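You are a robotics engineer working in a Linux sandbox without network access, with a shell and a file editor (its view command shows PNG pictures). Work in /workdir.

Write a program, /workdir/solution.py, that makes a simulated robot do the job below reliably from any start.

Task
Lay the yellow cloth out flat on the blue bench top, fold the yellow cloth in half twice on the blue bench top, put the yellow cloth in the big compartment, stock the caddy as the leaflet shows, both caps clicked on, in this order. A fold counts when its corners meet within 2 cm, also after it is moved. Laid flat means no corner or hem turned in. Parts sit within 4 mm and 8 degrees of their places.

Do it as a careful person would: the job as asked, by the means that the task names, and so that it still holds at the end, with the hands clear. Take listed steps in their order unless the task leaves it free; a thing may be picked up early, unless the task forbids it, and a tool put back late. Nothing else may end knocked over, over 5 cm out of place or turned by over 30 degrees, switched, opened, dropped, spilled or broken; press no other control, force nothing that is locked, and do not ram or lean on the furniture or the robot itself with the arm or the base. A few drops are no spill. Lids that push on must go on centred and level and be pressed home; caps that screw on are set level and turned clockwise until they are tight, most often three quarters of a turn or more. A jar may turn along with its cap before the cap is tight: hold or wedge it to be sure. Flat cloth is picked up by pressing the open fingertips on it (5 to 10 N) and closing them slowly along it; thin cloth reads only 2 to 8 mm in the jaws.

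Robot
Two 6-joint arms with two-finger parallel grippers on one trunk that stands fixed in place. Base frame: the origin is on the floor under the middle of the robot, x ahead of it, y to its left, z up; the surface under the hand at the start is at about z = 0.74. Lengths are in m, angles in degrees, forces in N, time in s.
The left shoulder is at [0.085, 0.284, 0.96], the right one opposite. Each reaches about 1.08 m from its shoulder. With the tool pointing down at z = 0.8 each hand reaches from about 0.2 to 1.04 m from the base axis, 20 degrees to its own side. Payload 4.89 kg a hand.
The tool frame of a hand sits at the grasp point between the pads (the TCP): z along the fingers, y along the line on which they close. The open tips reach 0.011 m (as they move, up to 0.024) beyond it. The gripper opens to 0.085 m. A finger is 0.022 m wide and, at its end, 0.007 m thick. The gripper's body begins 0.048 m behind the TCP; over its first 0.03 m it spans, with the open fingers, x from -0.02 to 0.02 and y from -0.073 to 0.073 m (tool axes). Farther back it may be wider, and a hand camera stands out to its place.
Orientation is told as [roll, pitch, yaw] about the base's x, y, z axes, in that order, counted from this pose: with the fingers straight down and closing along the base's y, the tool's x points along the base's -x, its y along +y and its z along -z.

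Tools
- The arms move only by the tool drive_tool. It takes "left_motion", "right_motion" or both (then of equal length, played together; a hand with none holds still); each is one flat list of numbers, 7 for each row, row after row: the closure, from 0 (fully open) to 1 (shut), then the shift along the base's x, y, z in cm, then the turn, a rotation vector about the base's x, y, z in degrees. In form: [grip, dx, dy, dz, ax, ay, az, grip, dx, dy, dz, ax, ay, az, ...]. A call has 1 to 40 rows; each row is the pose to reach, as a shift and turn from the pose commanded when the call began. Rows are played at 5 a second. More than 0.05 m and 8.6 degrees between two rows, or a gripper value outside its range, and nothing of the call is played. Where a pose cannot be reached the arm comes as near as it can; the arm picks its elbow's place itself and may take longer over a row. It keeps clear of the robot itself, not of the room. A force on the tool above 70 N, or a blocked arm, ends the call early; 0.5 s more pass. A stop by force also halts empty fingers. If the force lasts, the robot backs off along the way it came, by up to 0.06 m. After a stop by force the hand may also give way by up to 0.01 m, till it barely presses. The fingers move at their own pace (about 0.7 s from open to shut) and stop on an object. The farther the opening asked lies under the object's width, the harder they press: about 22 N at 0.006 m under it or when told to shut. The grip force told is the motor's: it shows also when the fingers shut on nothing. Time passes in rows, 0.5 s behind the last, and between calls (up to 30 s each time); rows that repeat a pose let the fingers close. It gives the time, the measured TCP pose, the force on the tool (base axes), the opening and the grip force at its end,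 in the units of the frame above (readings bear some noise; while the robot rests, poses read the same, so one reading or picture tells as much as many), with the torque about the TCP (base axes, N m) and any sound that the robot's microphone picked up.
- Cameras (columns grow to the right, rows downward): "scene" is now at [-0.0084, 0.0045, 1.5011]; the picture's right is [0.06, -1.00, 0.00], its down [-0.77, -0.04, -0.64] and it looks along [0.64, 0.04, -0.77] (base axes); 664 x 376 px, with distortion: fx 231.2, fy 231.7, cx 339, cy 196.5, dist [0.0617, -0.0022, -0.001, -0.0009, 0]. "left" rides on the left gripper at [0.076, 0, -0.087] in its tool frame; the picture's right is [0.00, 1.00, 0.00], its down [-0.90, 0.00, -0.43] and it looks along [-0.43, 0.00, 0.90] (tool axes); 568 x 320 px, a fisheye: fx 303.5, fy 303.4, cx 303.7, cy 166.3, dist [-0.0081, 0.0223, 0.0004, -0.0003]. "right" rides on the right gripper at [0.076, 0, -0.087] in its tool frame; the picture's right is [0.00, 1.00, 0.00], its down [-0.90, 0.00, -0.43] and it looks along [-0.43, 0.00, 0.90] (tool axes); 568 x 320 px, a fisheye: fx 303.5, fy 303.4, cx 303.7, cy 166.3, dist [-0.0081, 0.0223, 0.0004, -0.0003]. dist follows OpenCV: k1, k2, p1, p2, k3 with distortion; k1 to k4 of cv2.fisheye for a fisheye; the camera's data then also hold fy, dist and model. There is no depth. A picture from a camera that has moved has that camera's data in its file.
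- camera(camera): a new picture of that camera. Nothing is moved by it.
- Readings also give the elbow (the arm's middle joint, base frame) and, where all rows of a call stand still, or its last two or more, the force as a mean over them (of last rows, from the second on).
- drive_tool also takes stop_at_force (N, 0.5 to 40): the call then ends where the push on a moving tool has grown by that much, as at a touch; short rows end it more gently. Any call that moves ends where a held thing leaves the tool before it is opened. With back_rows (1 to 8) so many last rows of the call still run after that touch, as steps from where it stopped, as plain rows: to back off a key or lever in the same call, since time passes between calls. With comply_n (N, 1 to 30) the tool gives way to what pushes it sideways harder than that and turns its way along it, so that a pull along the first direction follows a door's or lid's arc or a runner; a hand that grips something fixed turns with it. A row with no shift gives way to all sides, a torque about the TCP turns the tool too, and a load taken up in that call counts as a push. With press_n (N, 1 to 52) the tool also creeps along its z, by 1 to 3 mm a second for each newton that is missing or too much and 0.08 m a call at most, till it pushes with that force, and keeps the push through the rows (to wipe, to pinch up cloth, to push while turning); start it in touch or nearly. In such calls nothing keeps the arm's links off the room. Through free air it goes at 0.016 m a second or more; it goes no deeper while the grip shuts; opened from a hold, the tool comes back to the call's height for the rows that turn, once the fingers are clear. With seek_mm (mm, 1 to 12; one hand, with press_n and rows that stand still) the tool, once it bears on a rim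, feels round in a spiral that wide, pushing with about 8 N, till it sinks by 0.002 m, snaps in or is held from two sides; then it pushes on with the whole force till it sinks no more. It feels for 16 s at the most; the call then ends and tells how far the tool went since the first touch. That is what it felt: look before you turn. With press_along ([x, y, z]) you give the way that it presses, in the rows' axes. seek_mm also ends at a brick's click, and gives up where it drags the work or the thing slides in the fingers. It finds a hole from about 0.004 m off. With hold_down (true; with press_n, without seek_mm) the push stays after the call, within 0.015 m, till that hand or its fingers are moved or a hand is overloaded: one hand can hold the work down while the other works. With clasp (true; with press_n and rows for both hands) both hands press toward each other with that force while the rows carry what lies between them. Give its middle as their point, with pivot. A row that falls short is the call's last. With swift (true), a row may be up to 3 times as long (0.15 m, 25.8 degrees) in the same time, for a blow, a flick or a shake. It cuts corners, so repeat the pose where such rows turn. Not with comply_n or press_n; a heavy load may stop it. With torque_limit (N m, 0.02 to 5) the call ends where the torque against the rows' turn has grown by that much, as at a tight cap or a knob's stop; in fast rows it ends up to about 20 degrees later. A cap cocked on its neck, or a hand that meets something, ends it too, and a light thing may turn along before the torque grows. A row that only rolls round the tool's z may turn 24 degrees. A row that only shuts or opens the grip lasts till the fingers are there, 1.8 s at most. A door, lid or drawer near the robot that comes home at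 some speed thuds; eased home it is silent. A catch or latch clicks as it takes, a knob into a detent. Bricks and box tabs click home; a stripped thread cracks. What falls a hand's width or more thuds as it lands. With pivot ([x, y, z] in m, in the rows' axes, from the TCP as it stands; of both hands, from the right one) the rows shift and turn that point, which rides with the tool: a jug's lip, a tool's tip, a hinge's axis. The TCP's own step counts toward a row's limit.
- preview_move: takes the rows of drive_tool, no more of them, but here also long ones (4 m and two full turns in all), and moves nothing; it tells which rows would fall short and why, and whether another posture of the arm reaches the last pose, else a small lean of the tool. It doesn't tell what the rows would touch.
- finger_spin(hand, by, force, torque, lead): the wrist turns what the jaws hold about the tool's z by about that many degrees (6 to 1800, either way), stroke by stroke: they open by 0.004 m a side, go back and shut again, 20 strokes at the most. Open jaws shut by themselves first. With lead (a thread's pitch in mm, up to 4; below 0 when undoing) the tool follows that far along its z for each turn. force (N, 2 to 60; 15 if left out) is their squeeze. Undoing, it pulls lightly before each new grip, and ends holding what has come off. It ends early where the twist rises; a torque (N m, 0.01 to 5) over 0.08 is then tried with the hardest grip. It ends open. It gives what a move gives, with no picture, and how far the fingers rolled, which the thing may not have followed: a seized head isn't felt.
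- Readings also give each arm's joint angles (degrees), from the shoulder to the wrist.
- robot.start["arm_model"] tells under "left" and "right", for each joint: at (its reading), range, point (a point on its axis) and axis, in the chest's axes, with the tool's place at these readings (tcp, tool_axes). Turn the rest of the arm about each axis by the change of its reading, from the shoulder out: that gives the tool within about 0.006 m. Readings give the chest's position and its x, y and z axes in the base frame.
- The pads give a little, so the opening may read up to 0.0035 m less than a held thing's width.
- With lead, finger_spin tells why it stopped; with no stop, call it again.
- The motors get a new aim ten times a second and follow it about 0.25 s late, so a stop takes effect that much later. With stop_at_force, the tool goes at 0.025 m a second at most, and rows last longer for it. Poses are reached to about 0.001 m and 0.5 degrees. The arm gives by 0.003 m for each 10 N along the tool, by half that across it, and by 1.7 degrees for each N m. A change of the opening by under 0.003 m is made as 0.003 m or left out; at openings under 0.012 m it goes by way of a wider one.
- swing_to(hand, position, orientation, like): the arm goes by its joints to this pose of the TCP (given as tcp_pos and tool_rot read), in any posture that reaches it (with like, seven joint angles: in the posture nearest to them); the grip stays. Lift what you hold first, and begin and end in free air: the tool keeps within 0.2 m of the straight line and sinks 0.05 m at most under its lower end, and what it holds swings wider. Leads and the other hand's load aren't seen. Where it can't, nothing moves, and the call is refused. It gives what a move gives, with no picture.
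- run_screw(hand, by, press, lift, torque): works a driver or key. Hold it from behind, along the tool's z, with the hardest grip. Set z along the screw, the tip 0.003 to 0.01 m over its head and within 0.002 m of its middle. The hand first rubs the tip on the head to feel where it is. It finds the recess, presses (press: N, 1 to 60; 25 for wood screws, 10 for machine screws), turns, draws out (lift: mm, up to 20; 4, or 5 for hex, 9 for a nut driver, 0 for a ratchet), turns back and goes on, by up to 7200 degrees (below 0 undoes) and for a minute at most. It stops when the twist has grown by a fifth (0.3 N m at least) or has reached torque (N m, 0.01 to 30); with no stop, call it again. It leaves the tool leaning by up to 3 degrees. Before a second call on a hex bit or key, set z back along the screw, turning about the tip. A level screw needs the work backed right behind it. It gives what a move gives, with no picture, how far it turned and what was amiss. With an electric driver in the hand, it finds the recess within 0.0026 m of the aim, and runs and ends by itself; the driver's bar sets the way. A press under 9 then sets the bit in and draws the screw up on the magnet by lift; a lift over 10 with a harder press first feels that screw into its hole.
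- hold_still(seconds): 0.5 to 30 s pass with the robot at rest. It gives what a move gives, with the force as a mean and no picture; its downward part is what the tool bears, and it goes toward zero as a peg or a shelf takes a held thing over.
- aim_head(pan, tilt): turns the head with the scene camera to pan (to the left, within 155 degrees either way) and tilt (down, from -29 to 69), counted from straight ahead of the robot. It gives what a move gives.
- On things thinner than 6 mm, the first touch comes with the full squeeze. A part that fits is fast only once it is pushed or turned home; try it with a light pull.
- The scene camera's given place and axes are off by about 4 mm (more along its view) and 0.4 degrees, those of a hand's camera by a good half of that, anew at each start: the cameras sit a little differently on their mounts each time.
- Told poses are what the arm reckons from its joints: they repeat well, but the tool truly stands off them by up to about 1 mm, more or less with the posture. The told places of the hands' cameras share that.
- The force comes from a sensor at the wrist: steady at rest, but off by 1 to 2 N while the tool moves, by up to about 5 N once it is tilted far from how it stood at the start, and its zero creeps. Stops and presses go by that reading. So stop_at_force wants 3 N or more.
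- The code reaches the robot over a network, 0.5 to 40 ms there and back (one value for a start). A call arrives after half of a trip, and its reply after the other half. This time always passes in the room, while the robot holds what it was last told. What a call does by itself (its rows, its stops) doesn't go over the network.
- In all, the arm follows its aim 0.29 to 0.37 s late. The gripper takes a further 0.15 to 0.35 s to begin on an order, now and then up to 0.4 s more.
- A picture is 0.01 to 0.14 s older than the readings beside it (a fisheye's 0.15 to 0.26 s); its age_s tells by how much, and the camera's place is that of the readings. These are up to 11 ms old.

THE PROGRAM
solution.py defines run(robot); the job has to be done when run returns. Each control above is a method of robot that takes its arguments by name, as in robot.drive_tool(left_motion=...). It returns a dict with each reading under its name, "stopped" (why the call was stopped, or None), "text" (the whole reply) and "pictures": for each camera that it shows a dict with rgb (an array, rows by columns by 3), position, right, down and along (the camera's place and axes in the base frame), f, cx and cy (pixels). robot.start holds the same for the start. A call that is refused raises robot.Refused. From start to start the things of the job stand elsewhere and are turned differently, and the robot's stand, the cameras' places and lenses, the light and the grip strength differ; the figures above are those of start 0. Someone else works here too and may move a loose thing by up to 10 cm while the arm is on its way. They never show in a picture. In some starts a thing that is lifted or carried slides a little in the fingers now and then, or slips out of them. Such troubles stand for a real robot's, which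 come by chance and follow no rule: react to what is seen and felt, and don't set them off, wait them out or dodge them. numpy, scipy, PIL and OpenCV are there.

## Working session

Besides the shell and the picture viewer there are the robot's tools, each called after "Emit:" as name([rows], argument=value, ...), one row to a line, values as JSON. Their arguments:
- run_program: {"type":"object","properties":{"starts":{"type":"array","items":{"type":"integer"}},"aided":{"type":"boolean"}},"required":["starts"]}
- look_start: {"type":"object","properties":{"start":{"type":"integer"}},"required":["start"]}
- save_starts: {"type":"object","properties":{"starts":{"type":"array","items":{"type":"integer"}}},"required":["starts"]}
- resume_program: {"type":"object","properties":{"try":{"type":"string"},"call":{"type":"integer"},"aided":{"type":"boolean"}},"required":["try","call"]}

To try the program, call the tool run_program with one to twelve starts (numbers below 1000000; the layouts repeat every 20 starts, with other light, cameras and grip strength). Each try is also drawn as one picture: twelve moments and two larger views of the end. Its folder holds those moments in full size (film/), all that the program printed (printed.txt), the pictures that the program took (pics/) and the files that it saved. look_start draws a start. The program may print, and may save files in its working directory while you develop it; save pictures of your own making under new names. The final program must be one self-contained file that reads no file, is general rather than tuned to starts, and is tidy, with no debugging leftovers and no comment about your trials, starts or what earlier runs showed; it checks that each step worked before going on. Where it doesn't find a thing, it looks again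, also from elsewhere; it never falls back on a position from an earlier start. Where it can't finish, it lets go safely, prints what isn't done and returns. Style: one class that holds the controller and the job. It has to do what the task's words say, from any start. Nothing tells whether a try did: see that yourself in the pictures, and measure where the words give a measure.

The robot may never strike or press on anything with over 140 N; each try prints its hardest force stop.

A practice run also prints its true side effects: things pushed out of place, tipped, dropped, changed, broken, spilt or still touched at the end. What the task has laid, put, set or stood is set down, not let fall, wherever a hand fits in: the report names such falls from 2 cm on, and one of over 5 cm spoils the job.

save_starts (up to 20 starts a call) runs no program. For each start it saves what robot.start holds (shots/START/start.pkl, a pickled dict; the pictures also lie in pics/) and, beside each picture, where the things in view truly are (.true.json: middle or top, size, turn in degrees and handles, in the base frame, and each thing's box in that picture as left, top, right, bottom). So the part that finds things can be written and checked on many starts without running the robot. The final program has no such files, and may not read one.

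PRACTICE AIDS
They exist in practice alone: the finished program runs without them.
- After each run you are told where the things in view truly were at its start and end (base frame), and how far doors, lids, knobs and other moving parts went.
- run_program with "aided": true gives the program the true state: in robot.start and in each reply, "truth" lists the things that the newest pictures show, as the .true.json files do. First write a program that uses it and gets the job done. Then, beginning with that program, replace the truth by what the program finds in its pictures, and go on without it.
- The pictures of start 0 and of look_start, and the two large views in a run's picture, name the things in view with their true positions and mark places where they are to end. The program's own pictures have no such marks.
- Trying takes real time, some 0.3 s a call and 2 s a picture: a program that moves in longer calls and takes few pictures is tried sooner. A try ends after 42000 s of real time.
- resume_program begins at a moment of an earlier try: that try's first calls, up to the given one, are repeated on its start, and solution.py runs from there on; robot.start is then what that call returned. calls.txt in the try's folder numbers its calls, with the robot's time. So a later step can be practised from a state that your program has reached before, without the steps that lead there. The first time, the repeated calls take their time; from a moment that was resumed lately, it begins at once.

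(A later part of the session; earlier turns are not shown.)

Emit:
resume_program(try="082_start220", call=170, aided=true)

```text
start 220: the program ran to its end; ended at 450 s after 31 calls; force stops 0; side effects: none; picture: runs/086_start220/film.png
truly, at the start (base frame, m): yellow cloth middle [0.639, -0.17, 0.762], its own corners [[0.54, -0.207, 0.741], [0.647, -0.199, 0.741], [0.723, -0.066, 0.741], [0.604, -0.197, 0.79]], 19% lying open; blue bench top top [0.78, 0.32, 0.74], turned -90.0 degrees; big compartment top [0.646, 0.291, 0.748], turned -91.0 degrees; cleaning caddy middle [0.645, 0.232, 0.756], turned -91.0 degrees; spray bottle middle [0.468, 0.353, 0.794], turned -90.0 degrees; dust puffer middle [0.468, 0.292, 0.8], turned -90.0 degrees; gel pot middle [0.468, 0.104, 0.766], turned -90.0 degrees; key brush middle [0.41, 0.153, 0.781], turned -115.0 degrees; swab tube middle [0.481, 0.238, 0.783], turned 47.0 degrees; spray cap middle [0.447, 0.406, 0.756], turned -69.0 degrees; swab tube cap middle [0.468, 0.157, 0.752], turned -90.0 degrees; stock tray middle [0.468, 0.25, 0.746], turned -90.0 degrees; caddy leaflet middle [0.9, 0.328, 0.873], turned -95.0 degrees
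truly, at the end (base frame, m): yellow cloth middle [0.463, -0.268, 0.746], its own corners [[0.412, -0.348, 0.742], [0.401, -0.324, 0.761], [0.401, -0.348, 0.756], [0.4, -0.341, 0.741]], 26% lying open; blue bench top top [0.78, 0.32, 0.74], turned -90.0 degrees; big compartment top [0.646, 0.291, 0.748], turned -91.0 degrees; cleaning caddy middle [0.645, 0.232, 0.756], turned -91.0 degrees; spray bottle middle [0.468, 0.353, 0.794], turned -90.0 degrees; dust puffer middle [0.468, 0.292, 0.8], turned -90.0 degrees; gel pot middle [0.468, 0.104, 0.766], turned -90.0 degrees; key brush middle [0.41, 0.153, 0.781], turned -115.0 degrees; swab tube middle [0.481, 0.238, 0.783], turned 47.0 degrees; spray cap middle [0.447, 0.406, 0.756], turned -69.0 degrees; swab tube cap middle [0.468, 0.157, 0.752], turned -90.0 degrees; stock tray middle [0.468, 0.25, 0.746], turned -90.0 degrees
```

Emit:
resume_program(try="082_start220", call=170, aided=true)

```text
start 220: the program ran to its end; ended at 451 s after 31 calls; force stops 0; side effects: none; picture: runs/087_start220/film.png
truly, at the start (base frame, m): yellow cloth middle [0.639, -0.17, 0.762], its own corners [[0.54, -0.207, 0.741], [0.647, -0.199, 0.741], [0.723, -0.066, 0.741], [0.604, -0.197, 0.79]], 19% lying open; blue bench top top [0.78, 0.32, 0.74], turned -90.0 degrees; big compartment top [0.646, 0.291, 0.748], turned -91.0 degrees; cleaning caddy middle [0.645, 0.232, 0.756], turned -91.0 degrees; spray bottle middle [0.468, 0.353, 0.794], turned -90.0 degrees; dust puffer middle [0.468, 0.292, 0.8], turned -90.0 degrees; gel pot middle [0.468, 0.104, 0.766], turned -90.0 degrees; key brush middle [0.41, 0.153, 0.781], turned -115.0 degrees; swab tube middle [0.481, 0.238, 0.783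], turned 47.0 degrees; spray cap middle [0.447, 0.406, 0.756], turned -69.0 degrees; swab tube cap middle [0.468, 0.157, 0.752], turned -90.0 degrees; stock tray middle [0.468, 0.25, 0.746], turned -90.0 degrees; caddy leaflet middle [0.9, 0.328, 0.873], turned -95.0 degrees
truly, at the end (base frame, m): yellow cloth middle [0.459, -0.259, 0.745], its own corners [[0.418, -0.346, 0.742], [0.402, -0.331, 0.753], [0.405, -0.345, 0.753], [0.406, -0.341, 0.741]], 26% lying open; blue bench top top [0.78, 0.32, 0.74], turned -90.0 degrees; big compartment top [0.646, 0.291, 0.748], turned -91.0 degrees; cleaning caddy middle [0.645, 0.232, 0.756], turned -91.0 degrees; spray bottle middle [0.468, 0.353, 0.794], turned -90.0 degrees; dust puffer middle [0.468, 0.292, 0.8], turned -90.0 degrees; gel pot middle [0.468, 0.104, 0.766], turned -90.0 degrees; key brush middle [0.41, 0.153, 0.781], turned -115.0 degrees; swab tube middle [0.481, 0.238, 0.783], turned 47.0 degrees; spray cap middle [0.447, 0.406, 0.756], turned -69.0 degrees; swab tube cap middle [0.468, 0.157, 0.752], turned -90.0 degrees; stock tray middle [0.468, 0.25, 0.746], turned -90.0 degrees
```

```bash
cd /workdir; grep -h "RES\|STOP\|Trace\|Error\|wall" runs/08[67]_start220/log.txt | cut -c1-250
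```

```text
RES start [0.363 -0.045] [10 -15 -20][18 -6 -15] [417 -348 2][370 -60 -20][362 -51 -15][406 -341 1]
RES (-0.028, -0.048, -0.002) [10 -15 -20][18 -6 -15] [1.4 -0.1 0.5]
RES (-0.028, -0.029, -0.002) [12 -15 -19][18 -6 -11] [1.1 0.1 0.2]
RES (-0.025, -0.01, 0.011) [25 -14 -2][29 -7 4] [1.9 -0.2 -0.1]
RES (-0.03, 0.002, 0.005) [21 -21 10][24 -9 20] [1.8 -0.5 0.4]
RES shut 2.8 [22 -23 10][24 -7 24] tip [21 -31 5]
RES held 2.4 2.8 [414 -345 3][399 -319 26][402 -333 37][403 -338 2]  tips [522 -290 9][397 -311 18]
RES survey folded [155 152 148 151] [412 -348 2][401 -324 21][401 -348 16][400 -341 1]  max 33
wall 350
RES start [0.363 -0.044] [10 -16 -20][18 -7 -15] [417 -348 2][370 -60 -20][362 -51 -15][406 -341 1]
RES (-0.035, -0.052, -0.002) [10 -16 -20][18 -7 -15] [1.1 0.3 0.7]
RES (-0.035, -0.034, -0.002) [12 -16 -19][18 -7 -11] [1.3 -0.1 0.0]
RES (-0.029, -0.012, 0.012) [26 -16 -2][29 -8 5] [1.7 -0.4 0.4]
RES (-0.032, 0.002, 0.008) [22 -19 12][25 -10 20] [1.4 0.0 -0.1]
RES shut 2.4 [22 -20 13][23 -8 22] tip [24 -33 5]
RES held 2.4 2.4 [418 -346 3][405 -327 29][407 -337 36][406 -340 2]  tips [527 -296 9][399 -316 18]
RES survey folded [156 152 147 151] [418 -346 2][402 -331 13][405 -345 13][406 -341 1]  max 25
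wall 317
```

```bash
cd /workdir && cat build.sh && wc -l src/* && cat src/00_head.py && cat src/50_cloth.py
```

```text
#!/bin/sh
cd /workdir
cat src/*.py > solution.py
[ -n "$1" ] && cat dev/tail.py dev/common.py "$1" >> solution.py
python3 -m py_compile solution.py && echo built $(wc -l < solution.py) lines; date
   100 src/00_head.py
   283 src/10_geom.py
   208 src/20_clothvis.py
   104 src/25_caddyvis.py
   161 src/30_parts.py
   140 src/40_motion.py
   565 src/50_cloth.py
   299 src/60_stock.py
    34 src/80_job.py
     4 src/90_main.py
  1898 total
"""Lay out, fold and stow the yellow cloth, then stock the cleaning caddy."""
import itertools
import math
from types import SimpleNamespace

import cv2
import numpy as np
from scipy import ndimage, optimize
from scipy.spatial.transform import Rotation

HANDS = ("left", "right")
SIDE = {"left": 1, "right": -1}
UP = np.array([0.0, 0.0, 1.0])
BENCH_Z = 0.74

# The robot.
ARM_BASE = {"left": np.array([0.06, 0.42, 0.96]), "right": np.array([0.06, -0.42, 0.96])}
ARM_LENGTH, WRIST_ASIDE, WRIST_LINK, WRIST_RADIUS, TOOL_LENGTH = 0.817, 0.134, 0.1, 0.05, 0.242
FULL_OPENING = 0.085
TIP = 0.024                                      # shut fingertips beyond the TCP
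CAMERA_AT = np.array([-0.076, 0.0, 0.087])       # from the TCP of a hand that points down
CAMERA_TILT = 25.4
PARKED = {hand: (np.array([0.42, 0.6 * SIDE[hand], 1.05]), Rotation.identity(), 0.0) for hand in HANDS}
CALIBRATION_STANDS = {"left": ((0.18, 0), (0.15, -80), (0.15, 80), (0.32, 0)), "right": ((0.18, 60), (0.32, 0), (0.2, -20))}

# The cloth.
CLOTH, CLOTH_THICK = 0.295, 0.00105
HEM_BITE = 0.035                                 # how much cloth a pinch at a single hem takes
TOP_LAYER = 0.026                                # a pinch so narrow that it takes only the top layer
GATHER = 0.012                                   # slack that each hand makes before two pinches at pointed places
END_OPENING, END_BITE = 0.034, 0.027             # a pinch at the end of the halved cloth, and how much it takes
END_EASE = 0.012                                 # how far that pinch gives way as it lifts, so as not to drag the cloth
STRIP_HEADING, OVERHANG = 100, 0.030             # the halved cloth lies askew, one open corner out over the bench's edge
TRAIL = 0.131                                    # how far its open side ends behind the fingertips that draw it
SCOOP_TRACK = 0.017                              # how far a lower fingertip that goes in under a corner keeps from the edge
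AXLE = 0.13                                      # how far behind the fingertips the folded cloth turns when it is drawn
LAYS = 28                                        # tries at laying it flat, in all
CURLED, DOG_EARED = 4, 10                        # leeways for a cloth that is flat but for curled tips, or for a turned corner
SURVEY_HEIGHT = 0.33                             # the least height from which it is looked at

# Ways of laying the held cloth down: how far the fingertips are before their goal, how high, and how they lean back.
LAY_BY_POINTS = ((0.38, 0.32, 0), (0.38, 0.294, 0), (0.282, 0.27, 0), (0.13, 0.122, 0), (0.015, 0.015, 0), (0, 0.009, 0))
LAY_BY_HEM = ((0.315, 0.295, 0), (0.315, 0.269, 0), (0.257, 0.245, 0), (0.119, 0.111, 0), (0.015, 0.015, 0), (0, 0.005, 0))
LAY_BY_ONE_POINT = ((0.42, 0.43, 0), (0.39, 0.38, 0), (0.18, 0.17, 0), (0, 0.009, 0))
# Ways of a lower fingertip down past an overhanging corner, in under it and up: how far it is left of the cloth's side, how high,
# and how far it swings out from the bench, to unroll a drooping tip that clings to it.
HEM_SCOOP = ((0.014, 0.04, 0), (0.014, -0.048, 0), (-0.026, -0.048, 0), (-0.023, -0.02, 0.009), (-0.03, 0.002, 0))
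FOLD_SCOOP = ((0.012, 0.03), (0.012, -0.02), (-0.013, -0.02), (-0.013, 0.007))
# The arc of the second fold: the share of the way, the fingertips' height, how far the right hand has rolled over,
# and how far the left one leans to let the right wrist pass.
FOLD_ARC = ((0.1, 0.04, 0, 6), (0.25, 0.085, 0, 12), (0.5, 0.108, 8, 14), (0.77, 0.075, 30, 10), (0.9, 0.036, 45, 4), (1, 0.009, 50, 0))

# The caddy. Its own axes run from its middle toward the insert, and to the left of that.
CADDY_HALF, CADDY_RIM, CADDY_FLOOR = (0.16, 0.1), 0.773, 0.748
INSERT_AT, INSERT_HALF, INSERT_TOP = (0.0975, 0.0), (0.0565, 0.094), 0.77
COMPARTMENT_AT, COMPARTMENT_HALF = (-0.059, 0.0), 0.094
HOLES = {"dust puffer": (0.128, 0.06, 0.01512), "spray bottle": (0.072, 0.06, 0.01714),
         "swab tube": (0.128, 0.0, 0.01212), "key brush": (0.072, 0.0, 0.01212), "gel pot": (0.1, -0.062, 0.02507)}
TRAY_HALF, TRAY_RIM, TRAY_FLOOR = (0.18, 0.045), 0.752, 0.744


# Colours as the logarithms of red over green, blue over green and brightness (the insert has 180): means, spreads.
COLOURS = {
    "red": ((1.25, -0.04, 5.1), (0.35, 0.15, 0.6)), "black": ((0.0, 0.0, 3.75), (0.2, 0.12, 0.35)),
    "blue": ((-0.42, 0.57, 4.9), (0.17, 0.13, 0.7)), "sky": ((-0.42, 0.22, 5.05), (0.25, 0.15, 0.45)),
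    "white": ((0.0, -0.01, 5.5), (0.08, 0.08, 0.45)), "purple": ((0.42, 0.66, 4.9), (0.18, 0.2, 0.7)),
    "orange": ((0.47, -0.86, 5.5), (0.15, 0.25, 0.5)), "green": ((-0.28, -0.21, 4.25), (0.16, 0.16, 0.4)),
    "brown": ((0.13, -0.085, 4.4), (0.06, 0.06, 0.3)), "steel": ((0.0, -0.02, 4.5), (0.12, 0.1, 0.5)),
}


def round_part(profile, rims, bands, mark, grip, squeeze=6, lean=0):
    """A turned part, in mm: (height, radius) pairs, its sharp rims, where its colours end, its most telling spot,
    the height at which it is held with how far the fingers reach past that, and how they squeeze and lean."""
    heights, radii = np.array(profile, float).T / 1000
    return SimpleNamespace(
        heights=heights, radii=radii, height=heights[-1], rims=np.array(rims) / 1000, bands=bands,
        mark=mark / 1000, colour=next(name for top, name in bands if top >= mark),
        grip=grip[0] / 1000, depth=grip[1] / 1000, width=2 * np.interp(grip[0] / 1000, heights, radii),
        squeeze=squeeze / 1000, lean=lean)


# In the leaflet's order.
PARTS = {
    "dust puffer": round_part(
        [(0, 14), (25, 14), (32, 17.7), (40, 21), (50, 22.5), (60, 21), (68, 16.7), (74, 10.5), (77, 5.5), (82, 5), (112, 2)],
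        [0], [(77, "red"), (112, "black")], mark=50, grip=(50, 14), squeeze=12, lean=28),
    "spray bottle": round_part(
        [(0, 16), (70, 16), (75, 14.3), (78, 11.5), (81, 11.5), (81.1, 9), (89, 9), (89.1, 6), (100, 6)],
        [0], [(78, "sky"), (100, "white")], mark=88, grip=(54, 10)),
    "spray cap": round_part([(0, 11), (24, 11)], [0, 24], [(24, "blue")], mark=15, grip=(18, 11)),
    "swab tube": round_part([(0, 11), (70, 11), (70.1, 9.7), (79, 9.7)], [0], [(79, "white")], mark=72, grip=(52, 10)),
    "key brush": round_part(
        [(0, 10.7), (48, 10.7), (49, 10), (60, 10), (76, 13), (81, 11.5), (83, 8)],
        [0], [(48, "green"), (59, "steel"), (83, "brown")], mark=74, grip=(42, 11)),
    "tube cap": round_part([(0, 12), (16, 12)], [0, 16], [(16, "purple")], mark=11, grip=(11, 7)),
    "gel pot": round_part(
        [(0, 24), (30, 24), (30.1, 25), (44, 25)], [0, 30.1, 44], [(30, "steel"), (44, "orange")], mark=40, grip=(36, 7)),
}
CAP_SEATS = {"spray cap": ("spray bottle", 0.081), "tube cap": ("swab tube", 0.071)}

    # ------------------------------------------------------------ looking at the cloth

    def spot_cloth(self, view):
        """The cloth's middle and breadth, roughly, in one picture."""
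        mask = cloth_mask(from_above(view, self.free_grid, BENCH_Z + 0.005), self.free_grid.step)
        if mask.sum() * self.free_grid.step ** 2 < 0.003:
            return None
        points = self.free_grid.xy[mask]
        return (points.min(0) + points.max(0)) / 2, float(np.ptp(points, axis=0).max())

    def search_cloth(self):
        """Look for the cloth with the head, then with each hand."""
        self.park(*HANDS)
        found = self.spot_cloth(self.look("scene"))
        for hand, x in itertools.product(HANDS[::-1], (0.45, 0.7)):
            found = found or self.spot_cloth(self.view_from(hand, np.array([x, 0.25 * SIDE[hand]]), 0.4))
        return found

    def view_cloth(self, aside):
        """A picture from straight above, a little to one side, with the left hand out of the way."""
        centre, breadth = self.cloth_at
        height = float(np.clip(1.6 * breadth, SURVEY_HEIGHT, 0.5))
        rot = leaned(yawed(-90), way(90), CAMERA_TILT)
        pos = xyz(centre + height * np.array([aside, -0.21]), BENCH_Z + height) - rot.apply(CAMERA_AT)
        goals = {"right": (pos, within_reach("right", pos, rot), 0.0)}
        if self.pos["left"][1] < centre[1] + 0.35:
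            goals["left"] = np.array([0.45, centre[1] + 0.45, 1.05]), yawed(0), 0.0
        self.travel(goals, 0.9)
        return self.look("right")

    def survey_cloth(self):
        """The cloth as two pictures show it; looks again from elsewhere if it isn't where it was left."""
        for _ in range(4):
            self.cloth_at = self.cloth_at or self.search_cloth()
            if self.cloth_at is None:
                return None
            first, (centre, breadth) = self.view_cloth(-0.16), self.cloth_at
            self.cloth_at = self.spot_cloth(first)
            if self.cloth_at and abs(self.cloth_at[0][1] - centre[1]) + (self.cloth_at[1] - breadth) / 2 < 0.045:
                cloth = see_cloth([first, self.view_cloth(0.16)], self.cloth_at[0])
                if cloth:
                    return cloth
        return None

    def choose_zone(self):
        """The middle of a free piece of bench, near the robot, to lay the cloth on."""
        grid = self.free_grid
        self.free = ndimage.binary_closing(self.free, iterations=3)
        for pose in self.parts.values():
            self.free &= np.linalg.norm(grid.xy - pose[0][:2], axis=-1) > 0.04
        overhung = self.free | np.roll(self.free, -round(0.03 / grid.step), 0)
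        margin = ndimage.distance_transform_cdt(np.pad(overhung, 1))[1:-1, 1:-1] * grid.step - CLOTH / 2
        worth = np.minimum(margin, 0.085) - 0.25 * np.linalg.norm(grid.xy, axis=-1)
        best = np.unravel_index(np.argmax(worth), grid.shape)
        self.zone = grid.xy[best]
        self.bench_edge = grid.xy[np.flatnonzero(~self.free[:best[0], best[1]]).max(initial=0), best[1], 0] + 0.014
        self.feel_edge()
        return margin[best] > 0

    def feel_edge(self):
        """Find the bench's near edge more exactly, by touching it with the right hand's shut fingers."""
        start = np.array([self.bench_edge - 0.036, -0.16, BENCH_Z + TIP - 0.008])
        self.travel({"right": (start + 0.02 * UP, yawed(0), 1.0)}, 0.9)
        if self.move("right", start, step=0.004, stop_at_force=4):
            self.move("right", start + [0.04, 0, 0], step=0.0013, stop_at_force=3)
            if self.reading["stopped"]:
                self.bench_edge = self.measured("right")[0][0] + 0.011
        self.follow({"right": (start,)}, {"right": (start + 0.08 * UP,)}, step=0.02)

    # ------------------------------------------------------------ handling the cloth

    def tip_of(self, hand):
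        return self.pos[hand] - TIP * self.rot[hand].apply(UP)

    def has_cloth(self, hand):
        return self.grip[hand] == 1.0 and self.gap(hand) > 0.0007

    def pinch_turns(self, grasps, turn=0.0, gather=0.0):
        """For {hand: (spot, closing direction, opening)}, rotations that have both fingertips level and keep the hands
        clear, also when they have slid together by a length and after a turn."""
        obstacles, choices, middle = self.obstacles(), {}, np.mean([spot for spot, _, _ in grasps.values()], 0)
        for hand, (spot, closing, opening) in grasps.items():
            tip, choices[hand] = xyz(spot, self.floor_at(spot) + 0.004), []
            near = obstacles[np.linalg.norm(obstacles[:, :2] - spot, axis=1) < 0.25]
            for flip, pitch in itertools.product((-90, 90), (0, -6, 6, -12, 12, -20, 20, -27, 27)):
                wanted = yawed(heading(closing) + flip) * pitched(pitch)
                pos, rot = tips_at(hand, tip, wanted)
                wrist = wrap(heading(closing) + flip - arm_heading(hand, pos))
                cost = (pitch / 25) ** 2 + math.degrees((rot * wanted.inv()).magnitude()) / 8 + abs(wrist) / 1000
                if max(abs(wrist), abs(wrist + turn)) < 150 and abs(rot.apply([0, 1, 0])[2]) < 0.04 and (
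                        len(near) == 0 or hand_clearance(near, pos, rot, opening) > 0.006):
                    choices[hand].append((cost, pos + xyz(gather * unit(middle - spot), 0), rot, opening))
        best = (3.0, None)
        for chosen in itertools.product(*choices.values()):
            cost = sum(choice[0] for choice in chosen)
            if len(chosen) == 2 and cost < best[0]:
                room = min(hand_clearance(hand_points(*a[1:], 4), *b[1:]) for a, b in (chosen, chosen[::-1]))
                cost += 40 * max(0.034 - room, 0) + 3 * (room < 0.009)
            if cost < best[0]:
                best = cost, {hand: choice[2] for hand, choice in zip(grasps, chosen)}
        return best[1]

    def pinch_pose(self, grasp, rot, up, layers, gap=None):
        """The pose of a hand over its grasp. At a side of several layers it leans, so that the outer finger
        sweeps the bench while the inner one stays where it pins them."""
        spot, outward, opening = grasp
        floor, gap = self.floor_at(spot) + up, gap or opening
        if not layers:
            return xyz(spot, floor) + TIP * rot.apply(UP), rot
        lean = leaned(yawed(0), -outward, math.degrees(math.atan2(layers * (CLOTH_THICK + 0.0003), opening)))
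        pin = xyz(spot - outward * opening / 2, floor + layers * CLOTH_THICK)
        return pin + lean.apply(xyz(outward * gap / 2, 0) + tip_reach(gap) * rot.apply(UP)), lean * rot

    def closing_rows(self, hand, grasp, rot, layers, slide):
        """Rows that slide a hand from where it stands and shut it; on several layers it shuts step by step instead."""
        opening, shares = grasp[2], (0, 0, 0, 0.5, 1, 1) if slide.any() else (0, 0)
        rows = [(closure(opening), self.pos[hand] + share * slide, self.rot[hand]) for share in shares]
        if not layers:
            return rows + [(1.0, *rows[-1][1:])] * 2
        gaps = np.linspace(opening, 0.0145, math.floor((opening - 0.0145) / 0.0032) + 1)
        asked = list(np.repeat(gaps[1:], 2)) + [0] * 4
        reached = list(np.linspace(opening, gaps[-1], 2 * len(gaps) - 1)) + [0.01, 0.006, 0.006]
        return rows + [(closure(ask), *self.pinch_pose(grasp, rot, 0, layers, gap)) for ask, gap in zip(asked, reached)]

    def pinch(self, grasps, rots, unmoved=None, gather=0.0, layers=0):
        """Press the open hands on the cloth, slide them toward each other by a length, shut them and lift them a little.

        With a survey given, the hands shut only if the cloth still lies as surveyed."""
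        middle = np.mean([spot for spot, _, _ in grasps.values()], 0)
        slides = {hand: xyz(gather * unit(middle - spot), 0) for hand, (spot, _, _) in grasps.items()}
< truncated lines 249-441 >
...      self.let_go(HANDS, 0.045)
        if laid and by_hem:
            self.iron({hand: (self.tip_of(hand)[:2] + 0.008 * forward, 0.042 * forward + [0, 0.004 * SIDE[hand]])
                       for hand in HANDS}, dict(self.rot))
        self.cloth_at, self.laid_toward = (self.zone, CLOTH + 0.03), forward

    def shake_out(self, cloth, tried, doubled):
        """Lift the cloth by one place with one hand and draw it out on the free piece of bench.

        A corner's pinch would keep a doubled cloth doubled, so that is lifted by the middle of its top layer."""
        corners = sorted(cloth.corners, key=lambda corner: sum(dist(corner.at, spot) < 0.04 for spot in tried) - corner.odds)
        middle = cloth.grid.xy.reshape(-1, 2)[np.argmax(ndimage.distance_transform_edt(cloth.mask))]
        places = [(middle, (middle, way(90), TOP_LAYER))] * doubled
        for place, grasp in places + [(corner.at, self.point_grasp(cloth, corner)) for corner in corners]:
            hand = "right" if place[1] < self.zone[1] + 0.3 else "left"
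            grasps = {hand: grasp}
            rots = self.pinch_turns(grasps)
            if rots:
                break
        else:
            return
        tried.append(place)
        self.park(*(other for other in HANDS if other != hand))
        if self.pinch(grasps, rots):
            self.carry({hand: tips_at(hand, xyz(self.tip_of(hand), BENCH_Z + 0.46), rots[hand])})
            self.lay_down(lay_stations({hand: self.zone - [0.13, 0]}, rots, way(180), LAY_BY_ONE_POINT), 0.02)
            self.let_go([hand])
            self.cloth_at, self.laid_toward = (self.zone + [0.05, 0], 0.4), np.zeros(2)
            tried.clear()

    def lay_flat(self):
        """Spread the cloth again and again till it lies flat, or as flat as it will; gives its survey."""
        tried, widest, stalls, shakes, finishes = [], 0.0, 0, 0, 0
        for _ in self.lays:
            cloth = self.survey_cloth()
            if cloth is None or (self.zone is None and not self.choose_zone()):
                return None
            if is_flat(cloth, min(finishes, CURLED) if finishes < 9 else DOG_EARED):
                return cloth
            crosswise = cloth.spread < min(widest + 0.03, 0.93)
            stalls = 0 if cloth.spread > min(widest + 0.06, 0.72) else stalls + 1
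            widest = max(widest, cloth.spread)
            folded = is_folded(cloth) and not shakes
            plan = self.choose_hold(cloth, tried, crosswise, finishes > 0) if stalls < 3 and not folded else None
            if plan is None:
                self.shake_out(cloth, tried, folded or shakes % 2 == 1)
                widest, stalls, shakes = 0.0, 0, shakes + 1
            elif self.pinch(*plan[:2], gather=0.0 if plan[3] else GATHER):
                self.spread_out(*plan[2:])
                finishes += cloth.spread > 0.93
                tried.clear()
            else:
                tried += [spot for spot, _, _ in plan[0].values()]
        return None

    # ------------------------------------------------------------ folding and stowing the cloth

    def overhang_spot(self):
        """Where the halved cloth's open corner is to overhang, so that the scooping hand keeps clear of the parts."""
        obstacles = self.obstacles()
        for aside in (0.11, 0.09, 0.07, 0.05):
            hem = np.array([self.bench_edge - SCOOP_TRACK, self.zone[1] + aside])
            if arm_clearance(obstacles, "right", *hem_scoop(hem)[1]["right"][:2], FULL_OPENING) > 0.012:
                break
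        return np.array([self.bench_edge - OVERHANG, hem[1]])

    def fold_once(self, cloth):
        """Lift the cloth by the middles of its left and right side, and draw it on over the bench's edge so that
        the halves lie on each other."""
        corners = corners_from(cloth, way(90))
        middles = corners[:2].mean(0), corners[2:].mean(0)
        line, forward = unit(middles[0] - middles[1]), way(STRIP_HEADING - 90)
        grasps = {hand: (middle - SIDE[hand] * 0.015 * line + 0.001 * across(line), across(line), 0.045)
                  for hand, middle in zip(HANDS, middles)}
        rots = self.pinch_turns(grasps, wrap(STRIP_HEADING - heading(line)))
        if not (rots and self.pinch(grasps, rots, cloth)):
            return
        end, height = self.overhang_spot() - CLOTH / 2 * way(STRIP_HEADING) + TRAIL * forward, CLOTH / 2 + 0.03
        lifted, rots = self.swing_cloth(self.over_edge(end), STRIP_HEADING, BENCH_Z + height)
        if lifted and all(map(self.has_cloth, HANDS)) and self.lay_down(
                self.edge_stations(self.pair_ends(end, STRIP_HEADING), rots, forward, height), 0.012):
            self.open_and_leave(HANDS, 0.026, 0.025 * forward)
        else:
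            self.let_go(HANDS)
        self.cloth_at = end - 0.06 * forward, CLOTH

    def scoop(self, hem):
        """Take both layers of an overhanging corner by their faces; tells if the right hand has them."""
        path = hem_scoop(hem)
        if not (self.travel(path[0], 0.9) and self.follow(*path[1:], step=0.005, stop_at_force=8)):
            return False
        self.follow(*hem_scoop(hem, (0.07, 0.058, 0.046, 0.035, 0.025, 0.015, 0.015, 0, 0), HEM_SCOOP[-1:]), step=0.02)
        return self.gap("right") > 1.6 * CLOTH_THICK

    def unscoop(self, hem):
        self.follow(*hem_scoop(hem, (0, 0.04, 0.04), HEM_SCOOP[-1:]), *hem_scoop(hem, (0.04,), HEM_SCOOP[:1]), step=0.01)

    def fold_again(self, cloth):
        """Take the halved cloth by both corners of its left end, and lay them on those of its right end.

        That end may be drawn along a little, so the hands look at it again before they come down."""
        far_left, near_left, near_right, far_right = corners_from(cloth, way(90))
        outward = unit(far_left + CLOTH / 2 * unit(near_left - far_left) - near_right)
        near = across(outward)
        ends = {hand: reach_of(cloth, far_left + inset * near, outward, 0.008) for hand, inset in zip(HANDS, (0.016, 0.105))}
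        goals = {hand: reach_of(cloth, start, -outward, 0.008)
                 for hand, start in zip(HANDS, (far_right + 0.016 * near, near_right - 0.024 * near))}
        open_side = reach_of(cloth, goals["right"] + 0.022 * outward, near, 0.004)
        hem = crossing(ends["right"], near, np.array([self.bench_edge - SCOOP_TRACK, 0]), way(90))
        grasps = {"left": (ends["left"] + (END_OPENING / 2 - END_BITE) * outward, outward, END_OPENING)}
        rots = {hand: yawed(heading(outward) + 90 * SIDE[hand]) for hand in HANDS}
        self.travel({"left": (xyz(far_left + [0.06, 0.2], 1.0), rots["left"])}, 1.0)
        scooped = self.scoop(hem)
        starts = {"right": self.tip_of("right")[:2]}
        upright = tips_at("right", xyz(starts["right"] - 0.016 * outward - 0.003 * near, BENCH_Z + 0.012), leaned(rots["right"], -near, 4))
        if not (scooped and self.follow({"right": upright}) and self.pinch(grasps, rots, layers=2)):
            self.park("left")
            self.unscoop(hem)
            return
        starts["left"] = self.tip_of("left")[:2] + END_EASE * outward
        spans = {hand: (2 * starts[hand] - ends[hand] - goals[hand]) @ outward * outward + 0.002 * outward + 0.003 * near
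                 for hand in HANDS}

        def arc(stations, drifts):
            for share, up, roll, lean in stations:
                turned = {"left": leaned(rots["left"], near, lean), "right": leaned(rots["right"], outward, roll)}
                yield {hand: tips_over(hand, xyz(starts[hand] - share * spans[hand] + drifts[hand], BENCH_Z + up), rot)
                       for hand, rot in turned.items()}

        carried = self.carry(*arc(FOLD_ARC[:-1], dict.fromkeys(HANDS, 0.0)), step=0.012)
        if carried:
            views = {hand: self.look(hand) for hand in HANDS}
            aside = drift_seen(views["right"], open_side, near)
            drifts = {hand: drift_seen(views[hand], goals[hand], -outward) + aside for hand in HANDS}
            carried = self.carry(*arc(FOLD_ARC[-2:], drifts), step=0.012)
        if carried:
            self.open_and_leave(HANDS, 0.024, -0.035 * outward)
        else:
            self.let_go(HANDS)
        self.cloth_at = far_right + CLOTH / 4 * (outward + near), 0.2

    def plan_scoop(self, corners, fold, facing, pinning):
        """How far to slide the folded cloth for the near corner of its outer fold to overhang the bench's edge, and how far
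        the left hand is to lean there, so that its arm keeps off the parts, the body and the right arm. None if it can't."""
        obstacles, room = self.obstacles(), (self.caddy[:2] - fold) @ across(self.far_side()) - CADDY_HALF[0] - 0.17
        for lean, aside in sorted(itertools.product((38, 31), 0.025 * np.arange(-3, 6)), key=lambda c: abs(c[1]) - 0.008 * c[0]):
            shift = np.array([min(self.bench_edge - 0.026 - corners[1][0], 0), aside])
            path = fold_scoop(np.array([self.bench_edge - SCOOP_TRACK, corners[1][1] + aside]), fold + shift, facing, lean)
            pinned = {"right": (pinning[0] + xyz(shift, 0), pinning[1])}
            fits = aside < room if aside > 0 else aside == 0 or read_map(self.free_grid, self.free, corners[3] + shift) > 0.5
            if (fits and min(arm_clearance(obstacles, "left", *station["left"][:2], 0.05) for station in path) > 0.015
                    and self.can_follow([{**station, **pinned} for station in self.route(path[0], 0.85) + path])):
                return shift, lean
        return None

    def take_by_fold(self, cloth):
        """Take all layers of the folded cloth by their faces, at the middle of its outer fold; gives the way it faces, or None.

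        The right hand presses on the cloth, slides it to the bench's edge and holds it down, while the left one scoops it.
        A stiff fold bulges up and is seen farther back; the finger slides less deep under it, so as not to drag it along."""
        corners = corners_from(cloth, way(90))
        along = unit(corners[0] - corners[1])
        facing = across(along)
        fold = reach_of(cloth, corners.mean(0), facing)
        hover, near, pinning = ((*tips_at("right", xyz(fold - 0.09 * facing + 0.02 * along, BENCH_Z + up),
                                          leaned(yawed(heading(facing)), facing, 22)), closure(0.04)) for up in (0.04, 0.009, 0.004))
        plan = self.travel({"left": PARKED["left"], "right": hover}, 0.9) and self.plan_scoop(corners, fold, facing, pinning)
        if not plan:
            return None
        shift, lean = plan
        self.follow({"right": near}, step=0.006)
        shares = [0, 0, 0, *np.linspace(0, 1, 2 + int(np.linalg.norm(shift) / 0.0037)), 1]
        self.drive({"right": [(near[2], near[0] + share * xyz(shift, 0), near[1]) for share in shares]},
                   press_n=6, press_along=[0, 0, -1], hold_down=True)
        fold = fold + shift
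        self.cloth_at = fold - CLOTH / 4 * facing, 0.2
        if self.travel({"left": lower_tip_at(xyz(fold + 0.014 * facing, BENCH_Z + 0.03), scooping(facing, lean), 0.045)}, 0.85):
            drift = drift_seen(self.look("left"), fold, facing)
            track = fold + drift + np.clip(-drift @ facing - 0.003, 0, 0.008) * facing
            corner = crossing(track, along, np.array([self.bench_edge - SCOOP_TRACK, 0]), way(90))
            bite, rot = xyz(fold + drift + [0, FOLD_SCOOP[-1][0]], BENCH_Z + FOLD_SCOOP[-1][1]), scooping(facing, lean)
            if self.follow(*fold_scoop(corner, track, facing, lean), {"left": lower_tip_at(bite, rot, 0.045)}, step=0.005):
                self.follow(*({"left": lower_tip_at(bite + 0.004 * UP, rot, gap)} for gap in (0.035, 0.025, 0.015, 0.015, 0, 0)),
                            step=0.02)
        held = self.has_cloth("left") and self.gap("left") > 1.6 * CLOTH_THICK
        if not held:
            self.follow({"left": (None, None, closure(0.045))}, {"left": (self.pos["left"] + xyz(0.04 * facing, 0.03),)}, step=0.01)
        self.move("right", self.pos["right"] + 0.05 * UP, step=0.01)
        self.park("right")
        return facing if held else None

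    def stow(self, cloth):
        """Draw the folded cloth by its outer fold over the caddy's wall into the big compartment.

        It is never hung up, for its inner layers would slide out."""
        facing, lead = self.take_by_fold(cloth), across(self.far_side())
        if facing is None:
            return
        start, wall, middle = self.tip_of("left")[:2], self.caddy[:2] - CADDY_HALF[0] * lead, placed(self.caddy, COMPARTMENT_AT)
        first, last = start - AXLE * facing, wall - (AXLE + 0.06) * lead
        track = bezier(first, first + 0.05 * facing, last - 0.06 * lead, last, count=24)
        ways = np.vstack([facing, unit(track[2:] - track[:-2]), lead])
        bend = track + AXLE * ways
        heights = np.interp((wall - bend) @ lead, (0.06, 0.14), (CADDY_RIM + 0.035, BENCH_Z + 0.02))
        tips = [*np.c_[bend, heights], xyz(wall + 0.05 * lead, CADDY_RIM + 0.03), xyz(middle + 0.018 * lead, CADDY_RIM + 0.02),
                xyz(middle + 0.042 * lead, CADDY_FLOOR + 0.022), xyz(middle + 0.056 * lead, CADDY_FLOOR + 0.01)]
        if self.carry(*({"left": tips_at("left", tip, yawed(heading(forward) - 90))}
                        for tip, forward in itertools.zip_longest(tips, ways, fillvalue=lead)), step=0.012):
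            self.open_and_leave(["left"], 0.024)
        else:
            self.let_go(["left"])
        self.cloth_at = middle, 0.2

    def is_stowed(self, cloth):
        inside = np.abs(seen_from(self.caddy, cloth.edge) - COMPARTMENT_AT).max() < COMPARTMENT_HALF + 0.024
        return inside and is_quartered(cloth, raised=0.019)

    def work_on(self, cloth, step, was_ready, is_done):
        """Do a step on the cloth, again if it left the cloth as it was; gives the survey that shows it done, or None."""
        for _ in range(4):
            step(cloth)
            cloth = self.survey_cloth()
            if cloth and is_done(cloth):
                return cloth
            if not (cloth and was_ready(cloth)):
                break
        return None

    def put_cloth_away(self):
        """Lay the cloth flat, fold it twice and stow it, from the beginning again if a step fails; gives what isn't done."""
        steps = {"folding the cloth once": (self.fold_once, lambda cloth: is_flat(cloth, DOG_EARED), is_halved),
                 "folding it again": (self.fold_again, is_halved, is_quartered),
                 "putting it in the big compartment": (self.stow, is_quartered, self.is_stowed)}
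        for _ in range(3):
            cloth = flat = self.lay_flat()
            undone = [] if flat and is_flat(flat, CURLED) else ["laying the cloth flat"]
            for name, step in steps.items():
                cloth = cloth and self.work_on(cloth, *step)
                undone += [] if cloth else [name]
            if cloth or not flat:
                break
        return undone
```

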